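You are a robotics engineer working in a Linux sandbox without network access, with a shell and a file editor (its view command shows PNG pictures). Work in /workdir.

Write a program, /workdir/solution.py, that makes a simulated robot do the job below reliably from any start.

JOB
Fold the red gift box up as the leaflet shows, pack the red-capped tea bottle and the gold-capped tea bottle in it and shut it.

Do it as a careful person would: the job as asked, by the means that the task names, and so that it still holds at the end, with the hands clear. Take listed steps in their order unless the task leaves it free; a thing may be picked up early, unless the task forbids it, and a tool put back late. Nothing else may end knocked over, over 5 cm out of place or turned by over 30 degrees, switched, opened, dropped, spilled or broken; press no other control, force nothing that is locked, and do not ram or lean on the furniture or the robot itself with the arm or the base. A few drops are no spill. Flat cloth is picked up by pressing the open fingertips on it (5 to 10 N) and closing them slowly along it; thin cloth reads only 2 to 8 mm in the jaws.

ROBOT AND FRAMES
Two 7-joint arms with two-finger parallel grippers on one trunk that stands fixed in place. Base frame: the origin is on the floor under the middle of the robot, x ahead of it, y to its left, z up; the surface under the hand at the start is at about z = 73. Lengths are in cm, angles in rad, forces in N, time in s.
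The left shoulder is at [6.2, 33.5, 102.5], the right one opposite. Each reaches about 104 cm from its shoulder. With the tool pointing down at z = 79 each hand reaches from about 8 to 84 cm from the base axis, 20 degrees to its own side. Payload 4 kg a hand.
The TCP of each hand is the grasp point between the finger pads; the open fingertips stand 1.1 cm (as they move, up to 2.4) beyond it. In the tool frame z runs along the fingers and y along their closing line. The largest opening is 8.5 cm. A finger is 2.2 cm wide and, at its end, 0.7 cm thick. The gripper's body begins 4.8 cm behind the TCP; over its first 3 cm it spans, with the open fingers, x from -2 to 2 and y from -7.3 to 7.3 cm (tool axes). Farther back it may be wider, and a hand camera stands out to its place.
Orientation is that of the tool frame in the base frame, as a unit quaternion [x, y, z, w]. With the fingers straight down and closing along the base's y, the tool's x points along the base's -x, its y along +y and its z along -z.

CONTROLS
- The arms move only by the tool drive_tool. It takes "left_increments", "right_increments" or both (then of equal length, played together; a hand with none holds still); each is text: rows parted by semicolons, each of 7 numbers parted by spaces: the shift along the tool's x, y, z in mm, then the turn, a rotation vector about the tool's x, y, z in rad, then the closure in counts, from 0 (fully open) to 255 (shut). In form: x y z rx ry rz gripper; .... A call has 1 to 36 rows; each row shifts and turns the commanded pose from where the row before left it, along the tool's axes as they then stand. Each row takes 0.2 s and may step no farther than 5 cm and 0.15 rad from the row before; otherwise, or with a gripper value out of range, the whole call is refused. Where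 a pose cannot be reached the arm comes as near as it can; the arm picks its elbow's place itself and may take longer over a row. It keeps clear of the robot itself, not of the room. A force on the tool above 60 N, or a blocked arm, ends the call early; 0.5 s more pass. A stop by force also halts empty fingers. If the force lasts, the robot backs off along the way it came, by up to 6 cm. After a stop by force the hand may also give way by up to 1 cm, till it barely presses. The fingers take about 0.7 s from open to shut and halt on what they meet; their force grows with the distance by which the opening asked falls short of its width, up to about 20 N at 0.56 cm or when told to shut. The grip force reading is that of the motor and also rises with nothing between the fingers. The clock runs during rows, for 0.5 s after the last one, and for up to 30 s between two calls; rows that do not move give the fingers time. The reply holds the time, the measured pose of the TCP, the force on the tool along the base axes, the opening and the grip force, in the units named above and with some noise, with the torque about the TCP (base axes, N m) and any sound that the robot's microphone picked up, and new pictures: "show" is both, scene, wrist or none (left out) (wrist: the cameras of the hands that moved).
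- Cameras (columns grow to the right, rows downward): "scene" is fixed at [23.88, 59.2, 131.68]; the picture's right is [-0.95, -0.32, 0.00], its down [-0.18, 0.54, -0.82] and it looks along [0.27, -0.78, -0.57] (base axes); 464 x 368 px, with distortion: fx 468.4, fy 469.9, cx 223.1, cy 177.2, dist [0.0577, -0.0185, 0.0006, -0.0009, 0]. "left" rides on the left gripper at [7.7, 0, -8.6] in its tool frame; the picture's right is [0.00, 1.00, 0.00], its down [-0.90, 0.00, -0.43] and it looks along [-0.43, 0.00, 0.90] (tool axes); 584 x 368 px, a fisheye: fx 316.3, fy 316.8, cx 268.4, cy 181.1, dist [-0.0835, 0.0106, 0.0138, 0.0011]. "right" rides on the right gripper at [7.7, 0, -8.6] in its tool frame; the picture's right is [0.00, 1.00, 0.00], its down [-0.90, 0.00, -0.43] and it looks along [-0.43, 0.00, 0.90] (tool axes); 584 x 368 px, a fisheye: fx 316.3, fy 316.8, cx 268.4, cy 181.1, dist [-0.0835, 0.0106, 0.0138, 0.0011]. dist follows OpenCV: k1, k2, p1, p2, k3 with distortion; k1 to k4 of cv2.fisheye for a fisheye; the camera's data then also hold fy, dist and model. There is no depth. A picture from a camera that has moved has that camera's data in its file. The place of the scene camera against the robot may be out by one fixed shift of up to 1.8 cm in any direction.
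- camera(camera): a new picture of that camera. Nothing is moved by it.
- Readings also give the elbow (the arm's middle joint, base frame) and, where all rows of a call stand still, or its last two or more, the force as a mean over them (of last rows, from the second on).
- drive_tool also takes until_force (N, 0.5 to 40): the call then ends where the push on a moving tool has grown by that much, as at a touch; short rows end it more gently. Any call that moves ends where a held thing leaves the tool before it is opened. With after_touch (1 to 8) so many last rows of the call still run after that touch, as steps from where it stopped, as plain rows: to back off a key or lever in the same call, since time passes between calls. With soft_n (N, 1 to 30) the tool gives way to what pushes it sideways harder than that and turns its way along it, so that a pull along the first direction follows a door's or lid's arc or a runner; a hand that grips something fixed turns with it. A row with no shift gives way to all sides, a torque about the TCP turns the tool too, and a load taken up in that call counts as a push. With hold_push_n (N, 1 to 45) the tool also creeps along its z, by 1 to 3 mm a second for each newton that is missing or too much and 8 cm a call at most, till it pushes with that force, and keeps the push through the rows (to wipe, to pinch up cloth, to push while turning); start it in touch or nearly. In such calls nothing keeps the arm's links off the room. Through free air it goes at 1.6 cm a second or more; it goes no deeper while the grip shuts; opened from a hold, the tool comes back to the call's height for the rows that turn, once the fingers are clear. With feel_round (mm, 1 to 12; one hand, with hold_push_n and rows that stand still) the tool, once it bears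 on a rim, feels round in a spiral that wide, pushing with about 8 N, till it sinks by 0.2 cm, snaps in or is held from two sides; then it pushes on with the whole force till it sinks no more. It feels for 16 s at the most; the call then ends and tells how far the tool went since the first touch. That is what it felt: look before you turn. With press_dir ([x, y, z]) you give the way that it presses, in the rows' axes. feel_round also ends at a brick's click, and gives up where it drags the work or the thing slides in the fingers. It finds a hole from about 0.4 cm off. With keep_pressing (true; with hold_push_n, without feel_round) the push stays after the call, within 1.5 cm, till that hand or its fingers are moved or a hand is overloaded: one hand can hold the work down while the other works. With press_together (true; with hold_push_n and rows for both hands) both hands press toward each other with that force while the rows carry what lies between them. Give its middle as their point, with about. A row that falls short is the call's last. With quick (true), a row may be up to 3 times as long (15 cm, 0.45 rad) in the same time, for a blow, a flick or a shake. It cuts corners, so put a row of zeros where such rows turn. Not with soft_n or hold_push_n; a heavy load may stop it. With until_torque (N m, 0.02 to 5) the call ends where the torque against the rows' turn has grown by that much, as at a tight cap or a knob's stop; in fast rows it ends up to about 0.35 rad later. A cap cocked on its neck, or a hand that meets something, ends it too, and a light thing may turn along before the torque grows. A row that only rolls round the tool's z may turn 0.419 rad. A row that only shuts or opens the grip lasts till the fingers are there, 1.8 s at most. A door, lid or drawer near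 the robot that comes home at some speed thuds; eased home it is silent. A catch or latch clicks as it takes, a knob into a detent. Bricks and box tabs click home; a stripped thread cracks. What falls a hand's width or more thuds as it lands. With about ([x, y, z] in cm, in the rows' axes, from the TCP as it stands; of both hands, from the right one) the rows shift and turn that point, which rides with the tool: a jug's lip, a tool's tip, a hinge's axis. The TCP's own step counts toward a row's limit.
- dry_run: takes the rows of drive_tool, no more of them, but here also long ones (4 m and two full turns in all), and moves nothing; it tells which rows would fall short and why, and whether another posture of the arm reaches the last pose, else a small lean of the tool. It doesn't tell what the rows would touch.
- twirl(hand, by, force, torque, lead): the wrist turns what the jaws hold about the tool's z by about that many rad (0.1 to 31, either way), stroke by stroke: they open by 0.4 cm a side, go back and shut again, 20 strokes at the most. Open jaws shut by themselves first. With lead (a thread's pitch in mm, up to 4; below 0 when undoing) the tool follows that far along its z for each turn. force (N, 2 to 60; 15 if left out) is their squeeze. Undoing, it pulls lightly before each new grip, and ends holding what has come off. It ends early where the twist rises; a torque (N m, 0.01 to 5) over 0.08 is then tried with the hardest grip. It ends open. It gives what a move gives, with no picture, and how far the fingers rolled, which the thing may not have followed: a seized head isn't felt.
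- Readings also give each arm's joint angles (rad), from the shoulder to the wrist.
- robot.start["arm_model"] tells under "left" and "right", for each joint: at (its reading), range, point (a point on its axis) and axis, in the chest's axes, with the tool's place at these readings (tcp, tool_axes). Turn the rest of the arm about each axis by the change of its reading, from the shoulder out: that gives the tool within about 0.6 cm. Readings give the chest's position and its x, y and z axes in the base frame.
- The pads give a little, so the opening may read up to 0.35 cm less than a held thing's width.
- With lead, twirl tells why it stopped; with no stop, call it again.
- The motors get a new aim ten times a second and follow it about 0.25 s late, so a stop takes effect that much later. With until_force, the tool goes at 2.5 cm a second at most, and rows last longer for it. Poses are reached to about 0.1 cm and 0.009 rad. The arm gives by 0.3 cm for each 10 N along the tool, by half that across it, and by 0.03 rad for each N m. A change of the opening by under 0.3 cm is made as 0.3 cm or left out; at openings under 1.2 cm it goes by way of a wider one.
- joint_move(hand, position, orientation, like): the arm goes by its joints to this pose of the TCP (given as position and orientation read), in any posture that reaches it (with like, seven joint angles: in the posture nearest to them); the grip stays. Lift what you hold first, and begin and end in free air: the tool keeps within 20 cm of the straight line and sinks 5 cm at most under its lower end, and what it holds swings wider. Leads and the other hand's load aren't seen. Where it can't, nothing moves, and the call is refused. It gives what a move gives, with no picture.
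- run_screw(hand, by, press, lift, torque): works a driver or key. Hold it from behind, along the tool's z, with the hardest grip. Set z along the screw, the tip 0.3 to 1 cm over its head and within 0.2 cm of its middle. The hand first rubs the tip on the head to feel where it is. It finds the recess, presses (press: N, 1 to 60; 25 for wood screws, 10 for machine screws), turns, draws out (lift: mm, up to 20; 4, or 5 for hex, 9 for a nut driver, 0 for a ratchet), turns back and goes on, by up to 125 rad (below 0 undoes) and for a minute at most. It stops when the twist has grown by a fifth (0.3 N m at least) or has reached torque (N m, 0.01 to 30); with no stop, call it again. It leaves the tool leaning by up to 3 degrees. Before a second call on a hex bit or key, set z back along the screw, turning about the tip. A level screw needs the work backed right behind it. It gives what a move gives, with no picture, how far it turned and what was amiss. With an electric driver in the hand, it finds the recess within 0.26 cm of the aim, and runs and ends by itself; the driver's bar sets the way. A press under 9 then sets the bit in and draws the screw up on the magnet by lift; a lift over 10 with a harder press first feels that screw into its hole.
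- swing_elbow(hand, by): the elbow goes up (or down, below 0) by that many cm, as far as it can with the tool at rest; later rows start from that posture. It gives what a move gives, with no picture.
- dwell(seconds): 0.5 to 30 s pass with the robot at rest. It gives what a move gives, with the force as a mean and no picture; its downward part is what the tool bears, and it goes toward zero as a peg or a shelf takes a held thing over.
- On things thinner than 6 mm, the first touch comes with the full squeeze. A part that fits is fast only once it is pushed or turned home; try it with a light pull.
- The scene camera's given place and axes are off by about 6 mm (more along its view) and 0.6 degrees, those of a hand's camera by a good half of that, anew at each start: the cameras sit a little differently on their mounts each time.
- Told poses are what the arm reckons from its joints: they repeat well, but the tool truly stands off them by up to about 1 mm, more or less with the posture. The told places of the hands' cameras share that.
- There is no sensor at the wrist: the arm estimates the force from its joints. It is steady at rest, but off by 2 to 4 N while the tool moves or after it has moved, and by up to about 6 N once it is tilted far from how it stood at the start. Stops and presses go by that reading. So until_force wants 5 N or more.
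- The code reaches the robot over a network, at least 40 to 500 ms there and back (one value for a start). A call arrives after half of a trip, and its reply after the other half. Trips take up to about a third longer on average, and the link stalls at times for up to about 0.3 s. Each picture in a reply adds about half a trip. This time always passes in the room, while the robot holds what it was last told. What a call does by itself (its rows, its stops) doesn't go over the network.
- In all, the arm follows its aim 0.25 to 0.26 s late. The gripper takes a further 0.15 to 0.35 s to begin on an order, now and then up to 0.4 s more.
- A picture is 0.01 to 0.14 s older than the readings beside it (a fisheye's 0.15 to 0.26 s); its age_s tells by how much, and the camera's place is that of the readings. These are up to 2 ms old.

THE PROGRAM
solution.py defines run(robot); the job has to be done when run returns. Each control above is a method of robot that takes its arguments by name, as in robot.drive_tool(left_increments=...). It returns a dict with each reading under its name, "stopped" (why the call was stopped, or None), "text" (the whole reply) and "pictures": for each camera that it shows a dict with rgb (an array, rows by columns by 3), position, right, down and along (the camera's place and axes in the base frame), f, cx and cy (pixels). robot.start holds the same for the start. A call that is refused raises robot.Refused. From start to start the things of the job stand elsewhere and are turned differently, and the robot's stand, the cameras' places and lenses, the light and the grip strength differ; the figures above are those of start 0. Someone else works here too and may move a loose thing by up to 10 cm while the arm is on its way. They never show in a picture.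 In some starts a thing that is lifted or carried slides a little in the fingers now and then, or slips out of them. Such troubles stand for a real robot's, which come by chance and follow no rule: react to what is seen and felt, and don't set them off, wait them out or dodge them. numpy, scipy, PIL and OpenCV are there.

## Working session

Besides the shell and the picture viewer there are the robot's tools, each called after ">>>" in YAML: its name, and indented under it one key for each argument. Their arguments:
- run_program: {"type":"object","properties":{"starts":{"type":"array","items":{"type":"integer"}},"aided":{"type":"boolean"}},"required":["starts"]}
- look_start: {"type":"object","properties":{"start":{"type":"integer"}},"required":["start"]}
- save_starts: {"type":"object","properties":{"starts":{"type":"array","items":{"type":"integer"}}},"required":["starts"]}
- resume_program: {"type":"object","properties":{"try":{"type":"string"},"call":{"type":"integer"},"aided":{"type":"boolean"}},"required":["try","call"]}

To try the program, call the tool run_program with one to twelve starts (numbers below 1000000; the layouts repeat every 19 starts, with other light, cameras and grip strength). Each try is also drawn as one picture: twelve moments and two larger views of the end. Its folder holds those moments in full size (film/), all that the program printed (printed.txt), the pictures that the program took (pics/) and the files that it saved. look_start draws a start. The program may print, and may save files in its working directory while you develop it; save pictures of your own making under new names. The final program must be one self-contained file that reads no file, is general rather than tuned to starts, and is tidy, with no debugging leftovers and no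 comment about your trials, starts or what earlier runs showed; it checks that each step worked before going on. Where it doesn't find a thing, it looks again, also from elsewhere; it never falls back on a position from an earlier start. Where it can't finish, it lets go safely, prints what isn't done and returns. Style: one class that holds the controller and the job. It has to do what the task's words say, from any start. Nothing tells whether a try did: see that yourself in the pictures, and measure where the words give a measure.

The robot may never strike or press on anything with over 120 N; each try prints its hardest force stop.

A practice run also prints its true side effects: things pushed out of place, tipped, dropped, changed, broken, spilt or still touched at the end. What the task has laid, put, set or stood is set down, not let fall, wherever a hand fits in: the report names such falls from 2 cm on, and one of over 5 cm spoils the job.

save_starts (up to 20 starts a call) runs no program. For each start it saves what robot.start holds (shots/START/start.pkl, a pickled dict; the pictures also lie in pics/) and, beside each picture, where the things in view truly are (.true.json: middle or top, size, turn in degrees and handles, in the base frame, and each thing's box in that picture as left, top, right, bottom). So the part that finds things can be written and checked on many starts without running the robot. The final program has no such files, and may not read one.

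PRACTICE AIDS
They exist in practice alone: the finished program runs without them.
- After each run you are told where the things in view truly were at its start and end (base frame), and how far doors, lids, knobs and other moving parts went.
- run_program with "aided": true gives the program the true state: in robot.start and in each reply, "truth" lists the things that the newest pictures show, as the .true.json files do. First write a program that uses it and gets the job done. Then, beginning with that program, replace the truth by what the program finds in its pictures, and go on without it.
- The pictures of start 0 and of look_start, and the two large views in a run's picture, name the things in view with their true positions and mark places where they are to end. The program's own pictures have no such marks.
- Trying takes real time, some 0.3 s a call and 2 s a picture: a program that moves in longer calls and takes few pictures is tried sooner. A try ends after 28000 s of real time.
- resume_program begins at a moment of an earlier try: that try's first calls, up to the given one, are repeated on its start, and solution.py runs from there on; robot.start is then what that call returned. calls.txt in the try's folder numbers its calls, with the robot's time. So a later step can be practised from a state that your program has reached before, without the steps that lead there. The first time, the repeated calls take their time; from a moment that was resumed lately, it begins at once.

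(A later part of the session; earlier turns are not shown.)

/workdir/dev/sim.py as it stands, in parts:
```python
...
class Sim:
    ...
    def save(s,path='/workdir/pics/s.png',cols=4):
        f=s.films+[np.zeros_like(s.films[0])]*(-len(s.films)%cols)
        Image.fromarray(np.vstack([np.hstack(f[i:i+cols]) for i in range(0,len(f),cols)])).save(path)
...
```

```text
truly, at the start (base frame, cm): red gift box middle [40.4, 4.8, 73.1], turned -124.0 degrees; red-capped tea bottle middle [49.7, 31.7, 80.3], turned -123.0 degrees; red gift box inside top [40.7, 4.5, 73.3], turned -124.0 degrees; gold-capped tea bottle middle [38.1, -32.8, 80.3], turned 96.0 degrees; red bottle cap middle [49.7, 31.7, 87.2], turned -123.0 degrees; gold bottle cap middle [38.1, -32.8, 87.2], turned 96.0 degrees; red gift box left inner wall middle [51.9, 21.5, 73.1], turned to 0.0 degrees (shut 90.0, open 0.0); red gift box left wall top middle [49.8, 18.5, 73.1], turned to 0.0 degrees (shut 90.0, open 0.0); red gift box right lid wing middle [50.7, -15.7, 73.1], turned to 0.0 degrees (shut 90.0, open 0.0); red gift box left outer wall middle [47.7, 15.5, 73.1], turned to 0.0 degrees (shut 90.0, open 0.0); red gift box left front ear middle [39.2, 20.5, 73.1], turned to -0.0 degrees (shut 90.0, open 0.0); red gift box right back ear middle [41.6, -11.0, 73.1], turned to 0.0 degrees (shut 90.0, open 0.0); red gift box left back ear middle [55.5, 9.3, 73.1], turned to 0.0 degrees (shut 90.0, open 0.0); red gift box lid middle [56.8, -6.5, 73.1], turned to -0.0 degrees (shut 90.0, open 0.0); red gift box tuck flap middle [64.7, -11.9, 73.1], turned to -0.0 degrees (shut 90.0, open 0.0); red gift box back wall middle [48.7, -0.9, 73.1], turned to -0.0 degrees (shut 90.0, open 0.0)
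truly, at the end (base frame, cm): red gift box left wall top middle [51.1, 8.8, 79.8], turned to 93.0 degrees (shut 90.0, open 0.0); red gift box right wall top middle [50.3, -9.8, 79.8], turned to 91.1 degrees (shut 90.0, open 0.0); red gift box left lid wing middle [51.0, 8.1, 77.1], turned to 89.1 degrees (shut 90.0, open 0.0); red gift box left outer wall middle [51.1, 9.2, 76.5], turned to 89.6 degrees (shut 90.0, open 0.0); red gift box left inner wall middle [51.1, 8.5, 76.5], turned to 86.4 degrees (shut 90.0, open 0.0); red gift box right lid wing middle [50.3, -9.0, 77.1], turned to 89.1 degrees (shut 90.0, open 0.0); red gift box right outer wall middle [50.3, -10.1, 76.5], turned to 89.6 degrees (shut 90.0, open 0.0); red gift box right inner wall middle [50.3, -9.4, 76.5], turned to 88.3 degrees (shut 90.0, open 0.0); red gift box lid middle [50.7, -0.5, 79.6], turned to 90.9 degrees (shut 90.0, open 0.0); red gift box front wall middle [44.0, -0.2, 76.5], turned to 89.2 degrees (shut 90.0, open 0.0); red gift box back wall middle [57.3, -0.7, 76.5], turned to 91.1 degrees (shut 90.0, open 0.0); gift box leaflet middle [84.8, -0.4, 86.3], turned -89.0 degrees
truly, parts that move: red gift box left inner wall turns from 90 (shut) to 0 (open) degrees: 0 at the start, 0 to 152.4 on the way, 86.4 at the end; red gift box left wall top turns from 90 (shut) to 0 (open) degrees: 0 at the start, 0 to 93.1 on the way, 93 at the end; red gift box right lid wing turns from 90 (shut) to 0 (open) degrees: 0 at the start, -3.1 to 146.2 on the way, 89.1 at the end; red gift box left outer wall turns from 90 (shut) to 0 (open) degrees: 0 at the start, 0 to 90.5 on the way, 89.6 at the end; red gift box left front ear turns from 90 (shut) to 0 (open) degrees: -0 at the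 start, -2 to 151.5 on the way, 89.6 at the end; red gift box right back ear turns from 90 (shut) to 0 (open) degrees: 0 at the start, -0.4 to 147 on the way, 89.6 at the end; red gift box left back ear turns from 90 (shut) to 0 (open) degrees: 0 at the start, -0.4 to 150.1 on the way, 89.6 at the end; red gift box lid turns from 90 (shut) to 0 (open) degrees: -0 at the start, -108.2 to 90.9 on the way, 90.9 at the end
The box is folded up, packed with both bottles and shut.

start 1054: the program ran to its end; ended at 1261 s after 466 calls; force stops 0; side effects: none; picture: runs/116_start1054/film.png
truly, at the start (base frame, cm): red gift box middle [42.7, 0.8, 73.1], turned -85.0 degrees; red-capped tea bottle middle [49.4, 37.6, 80.3], turned -170.0 degrees; red gift box inside top [43.1, 0.8, 73.3], turned -85.0 degrees; gold-capped tea bottle middle [70.5, -25.3, 80.3], turned -93.0 degrees; red bottle cap middle [49.4, 37.6, 87.2], turned -170.0 degrees; yellow lane tag middle [50.5, -72.7, 75.7], turned -90.0 degrees; red gift box left inner wall middle [40.8, 21.0, 73.1], turned to 0.0 degrees (shut 90.0, open 0.0); red gift box left back ear middle [51.5, 14.0, 73.1], turned to 0.0 degrees (shut 90.0, open 0.0); red gift box left wall top middle [41.2, 17.4, 73.1], turned to 0.0 degrees (shut 90.0, open 0.0); red gift box left lid wing middle [61.7, 13.6, 73.1], turned to 0.0 degrees (shut 90.0, open 0.0); red gift box left outer wall middle [41.5, 13.7, 73.1], turned to 0.0 degrees (shut 90.0, open 0.0); tag rack middle [50.5, -81.5, 73.9], turned -90.0 degrees; ice tube middle [51.0, 61.5, 76.3], turned -90.0 degrees; red tasting sign middle [42.0, 62.0, 77.4], turned -90.0 degrees; ice tube cap middle [59.5, 61.5, 73.8], turned -90.0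 degrees; red gift box left front ear middle [31.7, 12.1, 73.1], turned to -0.0 degrees (shut 90.0, open 0.0)
truly, at the end (base frame, cm): red gift box left wall top middle [51.3, 9.1, 79.9], turned to 86.8 degrees (shut 90.0, open 0.0); red gift box right wall top middle [51.1, -9.5, 79.8], turned to 91.6 degrees (shut 90.0, open 0.0); red gift box left lid wing middle [51.2, 8.4, 77.1], turned to 89.1 degrees (shut 90.0, open 0.0); red gift box left outer wall middle [51.3, 9.5, 76.5], turned to 89.6 degrees (shut 90.0, open 0.0); red gift box left inner wall middle [51.3, 8.8, 76.6], turned to 92.6 degrees (shut 90.0, open 0.0); red gift box right lid wing middle [51.1, -8.7, 77.1], turned to 89.1 degrees (shut 90.0, open 0.0); red gift box right outer wall middle [51.1, -9.8, 76.5], turned to 89.6 degrees (shut 90.0, open 0.0); red gift box right inner wall middle [51.1, -9.1, 76.5], turned to 87.8 degrees (shut 90.0, open 0.0); red gift box lid middle [51.2, -0.2, 79.6], turned to 90.9 degrees (shut 90.0, open 0.0); red gift box front wall middle [44.4, -0.1, 76.5], turned to 89.2 degrees (shut 90.0, open 0.0); red gift box back wall middle [57.8, -0.2, 76.5], turned to 91.1 degrees (shut 90.0, open 0.0)
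truly, parts that move: red gift box left inner wall turns from 90 (shut) to 0 (open) degrees: 0 at the start, 0 to 154.7 on the way, 92.6 at the end; red gift box left back ear turns from 90 (shut) to 0 (open) degrees: 0 at the start, -0.2 to 152 on the way, 89.6 at the end; red gift box left wall top turns from 90 (shut) to 0 (open) degrees: 0 at the start, 0 to 88.1 on the way, 86.8 at the end; red gift box left lid wing turns from 90 (shut) to 0 (open) degrees: 0 at the start, 0 to 146.5 on the way, 89.1 at the end; red gift box left outer wall turns from 90 (shut) to 0 (open) degrees: 0 at the start, 0 to 90.5 on the way, 89.6 at the end; red gift box left front ear turns from 90 (shut) to 0 (open) degrees: -0 at the start, -0 to 151.2 on the way, 89.6 at the end; red gift box back wall turns from 90 (shut) to 0 (open) degrees: -0 at the start, -0 to 134.3 on the way, 91.1 at the end; red gift box front wall turns from 90 (shut) to 0 (open) degrees: 0 at the start, 0 to 133 on the way, 89.2 at the end
The box is folded up, packed with both bottles and shut.

start 1055: the program ran to its end; ended at 1110 s after 460 calls; force stops 0; side effects: none; picture: runs/116_start1055/film.png
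truly, at the start (base frame, cm): red gift box middle [50.4, 1.8, 73.1], turned -123.0 degrees; red-capped tea bottle middle [41.1, 30.9, 80.3], turned 153.0 degrees; red gift box inside top [50.7, 1.6, 73.3], turned -123.0 degrees; gold-capped tea bottle middle [62.4, -30.9, 80.3], turned 143.0 degrees; red bottle cap middle [41.1, 30.9, 87.2], turned 153.0 degrees; gold bottle cap middle [62.4, -30.9, 87.2], turned 143.0 degrees; red gift box left front ear middle [48.9, 17.5, 73.1], turned to -0.0 degrees (shut 90.0, open 0.0); red gift box right back ear middle [51.9, -14.0, 73.1], turned to 0.0 degrees (shut 90.0, open 0.0); red gift box left outer wall middle [57.6, 12.6, 73.1], turned to 0.0 degrees (shut 90.0, open 0.0); red gift box left wall top middle [59.6, 15.7, 73.1], turned to 0.0 degrees (shut 90.0, open 0.0); red gift box right lid wing middle [61.0, -18.5, 73.1], turned to 0.0 degrees (shut 90.0, open 0.0); red gift box left inner wall middle [61.6, 18.7, 73.1], turned to 0.0 degrees (shut 90.0, open 0.0); red gift box right outer wall middle [43.2, -9.1, 73.1], turned to 0.0 degrees (shut 90.0, open 0.0); red gift box right wall top middle [41.2, -12.1, 73.1], turned to 0.0 degrees (shut 90.0, open 0.0); red gift box right inner wall middle [39.2, -15.2, 73.1], turned to 0.0 degrees (shut 90.0, open 0.0); red gift box back wall middle [58.8, -3.8, 73.1], turned to -0.0 degrees (shut 90.0, open 0.0)
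truly, at the end (base frame, cm): red gift box left wall top middle [51.8, 8.9, 79.9], turned to 86.2 degrees (shut 90.0, open 0.0); red gift box right wall top middle [51.1, -9.7, 79.9], turned to 90.2 degrees (shut 90.0, open 0.0); red gift box left lid wing middle [51.8, 8.1, 77.1], turned to 89.1 degrees (shut 90.0, open 0.0); red gift box left outer wall middle [51.8, 9.3, 76.5], turned to 89.6 degrees (shut 90.0, open 0.0); red gift box left inner wall middle [51.8, 8.5, 76.6], turned to 93.2 degrees (shut 90.0, open 0.0); red gift box right lid wing middle [51.1, -8.9, 77.1], turned to 89.1 degrees (shut 90.0, open 0.0); red gift box right outer wall middle [51.1, -10.0, 76.5], turned to 89.6 degrees (shut 90.0, open 0.0); red gift box right inner wall middle [51.1, -9.3, 76.5], turned to 89.2 degrees (shut 90.0, open 0.0); red gift box lid middle [51.5, -0.4, 79.6], turned to 90.9 degrees (shut 90.0, open 0.0); red gift box front wall middle [44.7, -0.1, 76.5], turned to 89.2 degrees (shut 90.0, open 0.0); red gift box back wall middle [58.1, -0.7, 76.5], turned to 91.1 degrees (shut 90.0, open 0.0)
truly, parts that move: red gift box left front ear turns from 90 (shut) to 0 (open) degrees: -0 at the start, -0 to 150.9 on the way, 89.6 at the end; red gift box right back ear turns from 90 (shut) to 0 (open) degrees: 0 at the start, -0.7 to 144.9 on the way, 89.6 at the end; red gift box left outer wall turns from 90 (shut) to 0 (open) degrees: 0 at the start, 0 to 90.5 on the way, 89.6 at the end; red gift box left wall top turns from 90 (shut) to 0 (open) degrees: 0 at the start, 0 to 87 on the way, 86.2 at the end; red gift box right lid wing turns from 90 (shut) to 0 (open) degrees: 0 at the start, 0 to 143.7 on the way, 89.1 at the end; red gift box left inner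 wall turns from 90 (shut) to 0 (open) degrees: 0 at the start, 0 to 154.7 on the way, 93.2 at the end; red gift box right outer wall turns from 90 (shut) to 0 (open) degrees: 0 at the start, -0.1 to 90.5 on the way, 89.6 at the end; red gift box right wall top turns from 90 (shut) to 0 (open) degrees: 0 at the start, 0 to 91.8 on the way, 90.2 at the end
The box is folded up, packed with both bottles and shut.

start 1056: the program ran to its end; ended at 1176 s after 457 calls; force stops 0; side effects: none; picture: runs/116_start1056/film.png
truly, at the start (base frame, cm): red gift box middle [49.8, -4.1, 73.1], turned -116.0 degrees; red-capped tea bottle middle [54.5, 37.9, 80.3], turned 107.0 degrees; red gift box inside top [50.2, -4.2, 73.3], turned -116.0 degrees; gold-capped tea bottle middle [73.8, -32.1, 80.3], turned -180.0 degrees; red bottle cap middle [54.5, 37.9, 87.2], turned 107.0 degrees; red gift box left front ear middle [46.2, 11.4, 73.1], turned to -0.0 degrees (shut 90.0, open 0.0); yellow lane tag middle [55.5, -72.7, 75.7], turned -90.0 degrees; red gift box left outer wall middle [55.5, 7.7, 73.1], turned to 0.0 degrees (shut 90.0, open 0.0); red gift box left wall top middle [57.1, 11.0, 73.1], turned to 0.0 degrees (shut 90.0, open 0.0); red gift box front wall middle [40.8, 0.3, 73.1], turned to 0.0 degrees (shut 90.0, open 0.0); red gift box left inner wall middle [58.7, 14.2, 73.1], turned to 0.0 degrees (shut 90.0, open 0.0); tag rack middle [55.5, -81.5, 73.9], turned -90.0 degrees; red gift box left back ear middle [64.1, 2.7, 73.1], turned to 0.0 degrees (shut 90.0, open 0.0); red gift box right front ear middle [35.5, -10.8, 73.1], turned to -0.0 degrees (shut 90.0, open 0.0); red gift box back wall middle [58.9, -8.4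, 73.1], turned to -0.0 degrees (shut 90.0, open 0.0); red gift box right outer wall middle [44.2, -15.8, 73.1], turned to 0.0 degrees (shut 90.0, open 0.0)
truly, at the end (base frame, cm): red gift box left wall top middle [51.1, 9.0, 79.8], turned to 92.9 degrees (shut 90.0, open 0.0); red gift box right wall top middle [50.2, -9.6, 79.9], turned to 86.2 degrees (shut 90.0, open 0.0); red gift box left lid wing middle [51.0, 8.3, 77.1], turned to 89.1 degrees (shut 90.0, open 0.0); red gift box left outer wall middle [51.1, 9.4, 76.5], turned to 89.6 degrees (shut 90.0, open 0.0); red gift box left inner wall middle [51.1, 8.7, 76.5], turned to 86.5 degrees (shut 90.0, open 0.0); red gift box right lid wing middle [50.2, -8.8, 77.1], turned to 89.1 degrees (shut 90.0, open 0.0); red gift box right outer wall middle [50.2, -9.9, 76.5], turned to 89.6 degrees (shut 90.0, open 0.0); red gift box right inner wall middle [50.2, -9.2, 76.6], turned to 93.1 degrees (shut 90.0, open 0.0); red gift box lid middle [50.7, -0.3, 79.6], turned to 90.9 degrees (shut 90.0, open 0.0); red gift box front wall middle [43.9, 0.0, 76.5], turned to 89.2 degrees (shut 90.0, open 0.0); red gift box back wall middle [57.3, -0.6, 76.5], turned to 91.1 degrees (shut 90.0, open 0.0)
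truly, parts that move: red gift box left front ear turns from 90 (shut) to 0 (open) degrees: -0 at the start, -0.1 to 151.2 on the way, 89.6 at the end; red gift box left outer wall turns from 90 (shut) to 0 (open) degrees: 0 at the start, 0 to 90.5 on the way, 89.6 at the end; red gift box left wall top turns from 90 (shut) to 0 (open) degrees: 0 at the start, 0 to 93 on the way, 92.9 at the end; red gift box front wall turns from 90 (shut) to 0 (open) degrees: 0 at the start, 0 to 134.2 on the way, 89.2 at the end; red gift box left inner wall turns from 90 (shut) to 0 (open) degrees: 0 at the start, 0 to 154.7 on the way, 86.5 at the end; red gift box left back ear turns from 90 (shut) to 0 (open) degrees: 0 at the start, -0.5 to 150.2 on the way, 89.6 at the end; red gift box right front ear turns from 90 (shut) to 0 (open) degrees: -0 at the start, -0.1 to 149.5 on the way, 89.6 at the end; red gift box back wall turns from 90 (shut) to 0 (open) degrees: -0 at the start, -0.1 to 134.6 on the way, 91.1 at the end
The box is folded up, packed with both bottles and shut.

start 1057: the program ran to its end; ended at 1132 s after 478 calls; force stops 0; side effects: none; picture: runs/116_start1057/film.png
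truly, at the start (base frame, cm): red gift box middle [41.5, 5.2, 73.1], turned -87.0 degrees; red-capped tea bottle middle [52.2, 29.7, 80.3], turned 90.0 degrees; red gift box inside top [41.9, 5.2, 73.3], turned -87.0 degrees; gold-capped tea bottle middle [59.8, -26.5, 80.3], turned 177.0 degrees; gold bottle cap middle [59.8, -26.5, 87.2], turned 177.0 degrees; red bottle cap middle [52.2, 29.7, 87.2], turned 90.0 degrees; red gift box right inner wall middle [42.5, -15.1, 73.1], turned to 0.0 degrees (shut 90.0, open 0.0); red gift box right wall top middle [42.3, -11.5, 73.1], turned to 0.0 degrees (shut 90.0, open 0.0); red gift box right back ear middle [52.0, -6.7, 73.1], turned to 0.0 degrees (shut 90.0, open 0.0); red gift box right outer wall middle [42.1, -7.8, 73.1], turned to 0.0 degrees (shut 90.0, open 0.0); red gift box right lid wing middle [62.1, -4.9, 73.1], turned to 0.0 degrees (shut 90.0, open 0.0); red gift box left inner wall middle [40.5, 25.4, 73.1], turned to 0.0 degrees (shut 90.0, open 0.0); red gift box left wall top middle [40.7, 21.8, 73.1], turned to 0.0 degrees (shut 90.0, open 0.0); red gift box left back ear middle [50.8, 17.9, 73.1], turned to 0.0 degrees (shut 90.0, open 0.0); red gift box left outer wall middle [40.9, 18.1, 73.1], turned to 0.0 degrees (shut 90.0, open 0.0); red gift box right front ear middle [32.2, -7.6, 73.1], turned to -0.0 degrees (shut 90.0, open 0.0)
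truly, at the end (base frame, cm): red gift box left wall top middle [50.3, 9.2, 79.9], turned to 89.0 degrees (shut 90.0, open 0.0); red gift box right wall top middle [50.5, -9.5, 79.9], turned to 89.1 degrees (shut 90.0, open 0.0); red gift box left lid wing middle [50.3, 8.4, 77.1], turned to 89.1 degrees (shut 90.0, open 0.0); red gift box left outer wall middle [50.3, 9.5, 76.5], turned to 89.6 degrees (shut 90.0, open 0.0); red gift box left inner wall middle [50.3, 8.8, 76.6], turned to 90.4 degrees (shut 90.0, open 0.0); red gift box right lid wing middle [50.5, -8.7, 77.1], turned to 89.1 degrees (shut 90.0, open 0.0); red gift box right outer wall middle [50.5, -9.8, 76.5], turned to 89.6 degrees (shut 90.0, open 0.0); red gift box right inner wall middle [50.5, -9.1, 76.6], turned to 90.3 degrees (shut 90.0, open 0.0); red gift box lid middle [50.4, -0.1, 79.6], turned to 91.0 degrees (shut 90.0, open 0.0); red gift box front wall middle [43.7, -0.2, 76.5], turned to 89.3 degrees (shut 90.0, open 0.0); red gift box back wall middle [57.0, -0.1, 76.5], turned to 91.0 degrees (shut 90.0, open 0.0)
truly, parts that move: red gift box right inner wall turns from 90 (shut) to 0 (open) degrees: 0 at the start, 0 to 154.6 on the way, 90.3 at the end; red gift box right wall top turns from 90 (shut) to 0 (open) degrees: 0 at the start, 0 to 90.6 on the way, 89.1 at the end; red gift box right back ear turns from 90 (shut) to 0 (open) degrees: 0 at the start, -0.3 to 147.3 on the way, 89.6 at the end; red gift box right outer wall turns from 90 (shut) to 0 (open) degrees: 0 at the start, -0.1 to 90.5 on the way, 89.6 at the end; red gift box right lid wing turns from 90 (shut) to 0 (open) degrees: 0 at the start, -3.1 to 149.2 on the way, 89.1 at the end; red gift box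 left inner wall turns from 90 (shut) to 0 (open) degrees: 0 at the start, 0 to 154.6 on the way, 90.4 at the end; red gift box left wall top turns from 90 (shut) to 0 (open) degrees: 0 at the start, 0 to 90.6 on the way, 89 at the end; red gift box left back ear turns from 90 (shut) to 0 (open) degrees: 0 at the start, -0.2 to 151.8 on the way, 89.6 at the end
The box is folded up, packed with both bottles and shut.

start 1058: the program ran to its end; ended at 1097 s after 459 calls; force stops 0; side effects: none; picture: runs/116_start1058/film.png
truly, at the start (base frame, cm): red gift box middle [51.6, -1.8, 73.1], turned -124.0 degrees; red-capped tea bottle middle [73.8, 23.2, 80.3], turned -74.0 degrees; red gift box inside top [51.9, -2.0, 73.3], turned -124.0 degrees; gold-capped tea bottle middle [68.3, -30.6, 80.3], turned 96.0 degrees; yellow lane tag middle [55.5, -77.7, 75.7], turned -90.0 degrees; red tasting sign middle [47.0, 57.0, 77.4], turned -90.0 degrees; tap button middle [41.5, 58.7, 74.8], turned -90.0 degrees; tap collar middle [41.8, 65.0, 74.5], turned -90.0 degrees; tag rack middle [55.5, -86.5, 73.9], turned -90.0 degrees; drying board middle [44.0, 65.5, 74.2], turned -90.0 degrees; tap plunger middle [41.8, 76.5, 76.7], turned -90.0 degrees; ice tube middle [56.0, 56.5, 76.3], turned -90.0 degrees
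truly, at the end (base frame, cm): red gift box left wall top middle [51.5, 9.0, 79.8], turned to 93.0 degrees (shut 90.0, open 0.0); red gift box right wall top middle [50.5, -9.6, 79.9], turned to 87.5 degrees (shut 90.0, open 0.0); red gift box left lid wing middle [51.4, 8.3, 77.1], turned to 89.1 degrees (shut 90.0, open 0.0); red gift box left outer wall middle [51.5, 9.4, 76.5], turned to 89.6 degrees (shut 90.0, open 0.0); red gift box left inner wall middle [51.4, 8.7, 76.5], turned to 86.4 degrees (shut 90.0, open 0.0); red gift box right lid wing middle [50.5, -8.8, 77.1], turned to 89.1 degrees (shut 90.0, open 0.0); red gift box right outer wall middle [50.5, -9.9, 76.5], turned to 89.6 degrees (shut 90.0, open 0.0); red gift box right inner wall middle [50.5, -9.2, 76.6], turned to 91.9 degrees (shut 90.0, open 0.0); red gift box lid middle [51.0, -0.3, 79.6], turned to 90.9 degrees (shut 90.0, open 0.0); red gift box front wall middle [44.2, 0.1, 76.5], turned to 89.3 degrees (shut 90.0, open 0.0); red gift box back wall middle [57.6, -0.6, 76.5], turned to 91.1 degrees (shut 90.0, open 0.0)
truly, parts that move: red gift box left front ear turns from 90 (shut) to 0 (open) degrees: -0 at the start, -0 to 150.7 on the way, 89.6 at the end; red gift box front wall turns from 90 (shut) to 0 (open) degrees: 0 at the start, 0 to 134 on the way, 89.3 at the end; red gift box left outer wall turns from 90 (shut) to 0 (open) degrees: 0 at the start, 0 to 90.5 on the way, 89.6 at the end; red gift box left wall top turns from 90 (shut) to 0 (open) degrees: 0 at the start, 0 to 93 on the way, 93 at the end; red gift box left inner wall turns from 90 (shut) to 0 (open) degrees: 0 at the start, 0 to 151.9 on the way, 86.4 at the end; red gift box right front ear turns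 from 90 (shut) to 0 (open) degrees: -0 at the start, -0 to 148.3 on the way, 89.6 at the end; red gift box left back ear turns from 90 (shut) to 0 (open) degrees: 0 at the start, -0.3 to 150.7 on the way, 89.6 at the end; red gift box right back ear turns from 90 (shut) to 0 (open) degrees: 0 at the start, -0.4 to 146.2 on the way, 89.6 at the end
The box is folded up, packed with both bottles and shut.

start 1059: the program ran to its end; ended at 1182 s after 459 calls; force stops 0; side effects: none; picture: runs/116_start1059/film.png
truly, at the start (base frame, cm): red gift box middle [49.0, 5.0, 73.1], turned 148.0 degrees; red-capped tea bottle middle [53.8, 32.3, 80.3], turned -15.0 degrees; red gift box inside top [48.8, 4.6, 73.3], turned 148.0 degrees; gold-capped tea bottle middle [36.7, -30.5, 80.3], turned -108.0 degrees; red bottle cap middle [53.8, 32.3, 87.2], turned -15.0 degrees; gold bottle cap middle [36.7, -30.5, 87.2], turned -108.0 degrees; red gift box left lid wing middle [47.6, -17.9, 73.1], turned to 0.0 degrees (shut 90.0, open 0.0); red gift box right front ear middle [44.0, 20.0, 73.1], turned to -0.0 degrees (shut 90.0, open 0.0); red gift box left back ear middle [54.1, -10.0, 73.1], turned to 0.0 degrees (shut 90.0, open 0.0); red gift box front wall middle [54.4, 13.4, 73.1], turned to 0.0 degrees (shut 90.0, open 0.0); red gift box lid middle [38.3, -11.9, 73.1], turned to 0.0 degrees (shut 90.0, open 0.0); red gift box tuck flap middle [33.2, -19.9, 73.1], turned to -0.0 degrees (shut 90.0, open 0.0); red gift box back wall middle [43.6, -3.5, 73.1], turned to -0.0 degrees (shut 90.0, open 0.0); red gift box left outer wall middle [60.0, -2.0, 73.1], turned to 0.0 degrees (shut 90.0, open 0.0); red gift box left wall top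 middle [63.1, -4.0, 73.1], turned to 0.0 degrees (shut 90.0, open 0.0); red gift box right outer wall middle [38.1, 11.9, 73.1], turned to 0.0 degrees (shut 90.0, open 0.0)
truly, at the end (base frame, cm): red gift box left wall top middle [51.3, 8.9, 79.8], turned to 92.9 degrees (shut 90.0, open 0.0); red gift box right wall top middle [50.3, -9.7, 79.9], turned to 88.5 degrees (shut 90.0, open 0.0); red gift box left lid wing middle [51.3, 8.1, 77.1], turned to 89.1 degrees (shut 90.0, open 0.0); red gift box left outer wall middle [51.3, 9.2, 76.5], turned to 89.6 degrees (shut 90.0, open 0.0); red gift box left inner wall middle [51.3, 8.5, 76.5], turned to 86.5 degrees (shut 90.0, open 0.0); red gift box right lid wing middle [50.4, -8.9, 77.1], turned to 89.1 degrees (shut 90.0, open 0.0); red gift box right outer wall middle [50.3, -10.1, 76.5], turned to 89.6 degrees (shut 90.0, open 0.0); red gift box right inner wall middle [50.4, -9.3, 76.6], turned to 90.9 degrees (shut 90.0, open 0.0); red gift box lid middle [50.9, -0.4, 79.6], turned to 90.9 degrees (shut 90.0, open 0.0); red gift box front wall middle [44.1, -0.1, 76.5], turned to 89.2 degrees (shut 90.0, open 0.0); red gift box back wall middle [57.5, -0.8, 76.5], turned to 91.1 degrees (shut 90.0, open 0.0); gift box leaflet middle [84.1, 0.0, 86.3], turned -90.0 degrees
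truly, parts that move: red gift box left lid wing turns from 90 (shut) to 0 (open) degrees: 0 at the start, 0 to 142.7 on the way, 89.1 at the end; red gift box right front ear turns from 90 (shut) to 0 (open) degrees: -0 at the start, -4.4 to 149.5 on the way, 89.6 at the end; red gift box left back ear turns from 90 (shut) to 0 (open) degrees: 0 at the start, -0.4 to 150.4 on the way, 89.6 at the end; red gift box front wall turns from 90 (shut) to 0 (open) degrees: 0 at the start, 0 to 136.9 on the way, 89.2 at the end; red gift box lid turns from 90 (shut) to 0 (open) degrees: 0 at the start, -107.6 to 90.9 on the way, 90.9 at the end; red gift box tuck flap turns from 90 (shut) to 0 (open) degrees: -0 at the start, -0.4 to 141.4 on the way, 88.8 at the end; red gift box back wall turns from 90 (shut) to 0 (open) degrees: -0 at the start, -0 to 134.5 on the way, 91.1 at the end; red gift box left outer wall turns from 90 (shut) to 0 (open) degrees: 0 at the start, 0 to 90.5 on the way, 89.6 at the end
The box is folded up, packed with both bottles and shut.

start 1060: the program ran to its end; ended at 1118 s after 468 calls; force stops 0; side effects: none; picture: runs/116_start1060/film.png
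truly, at the start (base frame, cm): red gift box middle [49.3, -1.0, 73.1], turned -120.0 degrees; red-capped tea bottle middle [52.1, 32.2, 80.3], turned 71.0 degrees; red gift box inside top [49.7, -1.2, 73.3], turned -120.0 degrees; gold-capped tea bottle middle [56.5, -32.2, 80.3], turned 78.0 degrees; gold bottle cap middle [56.5, -32.2, 87.2], turned 78.0 degrees; red bottle cap middle [52.1, 32.2, 87.2], turned 71.0 degrees; red gift box left front ear middle [47.0, 14.6, 73.1], turned to -0.0 degrees (shut 90.0, open 0.0); red gift box left wall top middle [57.8, 13.4, 73.1], turned to 0.0 degrees (shut 90.0, open 0.0); red gift box left outer wall middle [55.9, 10.2, 73.1], turned to 0.0 degrees (shut 90.0, open 0.0); red gift box left inner wall middle [59.6, 16.5, 73.1], turned to 0.0 degrees (shut 90.0, open 0.0); red gift box right back ear middle [51.7, -16.7, 73.1], turned to 0.0 degrees (shut 90.0, open 0.0); red gift box front wall middle [40.7, 4.0, 73.1], turned to 0.0 degrees (shut 90.0, open 0.0); red gift box right inner wall middle [39.1, -18.6, 73.1], turned to 0.0 degrees (shut 90.0, open 0.0); red gift box right wall top middle [40.9, -15.4, 73.1], turned to 0.0 degrees (shut 90.0, open 0.0); red gift box left back ear middle [64.1, 4.6, 73.1], turned to 0.0 degrees (shut 90.0, open 0.0); red gift box right lid wing middle [61.1, -20.7, 73.1], turned to 0.0 degrees (shut 90.0, open 0.0)
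truly, at the end (base frame, cm): red gift box left wall top middle [51.6, 8.9, 79.8], turned to 93.0 degrees (shut 90.0, open 0.0); red gift box right wall top middle [50.5, -9.7, 79.9], turned to 87.6 degrees (shut 90.0, open 0.0); red gift box left lid wing middle [51.5, 8.1, 77.1], turned to 89.1 degrees (shut 90.0, open 0.0); red gift box left outer wall middle [51.6, 9.2, 76.5], turned to 89.6 degrees (shut 90.0, open 0.0); red gift box left inner wall middle [51.6, 8.5, 76.5], turned to 86.4 degrees (shut 90.0, open 0.0); red gift box right lid wing middle [50.5, -8.9, 77.1], turned to 89.1 degrees (shut 90.0, open 0.0); red gift box right outer wall middle [50.5, -10.1, 76.5], turned to 89.6 degrees (shut 90.0, open 0.0); red gift box right inner wall middle [50.5, -9.3, 76.6], turned to 91.8 degrees (shut 90.0, open 0.0); red gift box lid middle [51.1, -0.4, 79.6], turned to 90.9 degrees (shut 90.0, open 0.0); red gift box front wall middle [44.3, 0.0, 76.5], turned to 89.2 degrees (shut 90.0, open 0.0); red gift box back wall middle [57.7, -0.8, 76.5], turned to 91.1 degrees (shut 90.0, open 0.0)
truly, parts that move: red gift box left front ear turns from 90 (shut) to 0 (open) degrees: -0 at the start, -0.3 to 151.1 on the way, 89.6 at the end; red gift box left wall top turns from 90 (shut) to 0 (open) degrees: 0 at the start, 0 to 93 on the way, 93 at the end; red gift box left outer wall turns from 90 (shut) to 0 (open) degrees: 0 at the start, 0 to 90.5 on the way, 89.6 at the end; red gift box left inner wall turns from 90 (shut) to 0 (open) degrees: 0 at the start, 0 to 154.7 on the way, 86.4 at the end; red gift box right back ear turns from 90 (shut) to 0 (open) degrees: 0 at the start, -0.2 to 146 on the way, 89.6 at the end; red gift box front wall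 turns from 90 (shut) to 0 (open) degrees: 0 at the start, 0 to 134.3 on the way, 89.2 at the end; red gift box right inner wall turns from 90 (shut) to 0 (open) degrees: 0 at the start, 0 to 154.7 on the way, 91.8 at the end; red gift box right wall top turns from 90 (shut) to 0 (open) degrees: 0 at the start, 0 to 89.3 on the way, 87.6 at the end
The box is folded up, packed with both bottles and shut.

start 1061: the program ran to its end; ended at 1081 s after 457 calls; force stops 0; side effects: none; picture: runs/116_start1061/film.png
truly, at the start (base frame, cm): red gift box middle [40.5, -5.6, 73.1], turned -78.0 degrees; red-capped tea bottle middle [35.8, 27.6, 80.3], turned 14.0 degrees; red gift box inside top [40.9, -5.5, 73.3], turned -78.0 degrees; gold-capped tea bottle middle [52.8, -43.7, 80.3], turned 90.0 degrees; gold bottle cap middle [52.8, -43.7, 87.2], turned 90.0 degrees; red bottle cap middle [35.8, 27.6, 87.2], turned 14.0 degrees; red gift box left lid wing middle [57.9, 9.3, 73.1], turned to 0.0 degrees (shut 90.0, open 0.0); red gift box left back ear middle [47.7, 8.5, 73.1], turned to 0.0 degrees (shut 90.0, open 0.0); red gift box right inner wall middle [44.7, -25.5, 73.1], turned to 0.0 degrees (shut 90.0, open 0.0); red gift box right wall top middle [43.9, -22.0, 73.1], turned to 0.0 degrees (shut 90.0, open 0.0); red gift box left wall top middle [37.1, 10.7, 73.1], turned to 0.0 degrees (shut 90.0, open 0.0); red gift box right outer wall middle [43.2, -18.3, 73.1], turned to 0.0 degrees (shut 90.0, open 0.0); red gift box left inner wall middle [36.4, 14.3, 73.1], turned to 0.0 degrees (shut 90.0, open 0.0); red gift box left outer wall middle [37.9, 7.1, 73.1], turned to 0.0 degrees (shut 90.0, open 0.0); red gift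 box lid middle [60.1, -1.6, 73.1], turned to -0.0 degrees (shut 90.0, open 0.0); red gift box back wall middle [50.4, -3.6, 73.1], turned to -0.0 degrees (shut 90.0, open 0.0)
truly, at the end (base frame, cm): red gift box left wall top middle [51.1, 9.2, 79.9], turned to 86.0 degrees (shut 90.0, open 0.0); red gift box right wall top middle [50.8, -9.5, 79.9], turned to 86.7 degrees (shut 90.0, open 0.0); red gift box left lid wing middle [51.1, 8.4, 77.1], turned to 89.1 degrees (shut 90.0, open 0.0); red gift box left outer wall middle [51.1, 9.5, 76.5], turned to 89.6 degrees (shut 90.0, open 0.0); red gift box left inner wall middle [51.1, 8.8, 76.6], turned to 93.3 degrees (shut 90.0, open 0.0); red gift box right lid wing middle [50.8, -8.7, 77.1], turned to 89.1 degrees (shut 90.0, open 0.0); red gift box right outer wall middle [50.8, -9.8, 76.5], turned to 89.6 degrees (shut 90.0, open 0.0); red gift box right inner wall middle [50.8, -9.1, 76.6], turned to 92.7 degrees (shut 90.0, open 0.0); red gift box lid middle [51.0, -0.2, 79.6], turned to 90.9 degrees (shut 90.0, open 0.0); red gift box front wall middle [44.2, -0.1, 76.5], turned to 89.3 degrees (shut 90.0, open 0.0); red gift box back wall middle [57.6, -0.3, 76.5], turned to 91.1 degrees (shut 90.0, open 0.0); gift box leaflet middle [84.3, -6.4, 86.3], turned -89.0 degrees
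truly, parts that move: red gift box left lid wing turns from 90 (shut) to 0 (open) degrees: 0 at the start, 0 to 146.1 on the way, 89.1 at the end; red gift box left back ear turns from 90 (shut) to 0 (open) degrees: 0 at the start, -0.3 to 150.6 on the way, 89.6 at the end; red gift box right inner wall turns from 90 (shut) to 0 (open) degrees: 0 at the start, 0 to 154.5 on the way, 92.7 at the end; red gift box right wall top turns from 90 (shut) to 0 (open) degrees: 0 at the start, 0 to 88.4 on the way, 86.7 at the end; red gift box left wall top turns from 90 (shut) to 0 (open) degrees: 0 at the start, 0 to 87.4 on the way, 86 at the end; red gift box right outer wall turns from 90 (shut) to 0 (open) degrees: 0 at the start, -0.1 to 90.5 on the way, 89.6 at the end; red gift box left inner wall turns from 90 (shut) to 0 (open) degrees: 0 at the start, 0 to 153.8 on the way, 93.3 at the end; red gift box left outer wall turns from 90 (shut) to 0 (open) degrees: 0 at the start, 0 to 90.5 on the way, 89.6 at the end
The box is folded up, packed with both bottles and shut.
```

```bash
cd /workdir && cmp solution.py dev/final_v3.py && echo same && ls runs | grep '^116' && python3 - <<'E'
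import glob
from PIL import Image, ImageDraw
ds=sorted(glob.glob('runs/116_*/'))
W,H=210,200
M=Image.new('RGB',(W*6,H*4))
for i,d in enumerate(ds):
    fs=sorted(glob.glob(d+'pics/*_left.png'))
    for j,k in enumerate((-5,-1)):
        im=Image.open(fs[k]).convert('RGB').crop((170,40,380,240))
        ImageDraw.Draw(im).text((2,2),d.split('/')[1],fill=(255,255,0))
        M.paste(im,((i%3*2+j)*W,(i//3)*H))
M.save('/tmp/m116.png')
E
```

```text
same
116_start1050
116_start1051
116_start1052
116_start1053
116_start1054
116_start1055
116_start1056
116_start1057
116_start1058
116_start1059
116_start1060
116_start1061
```

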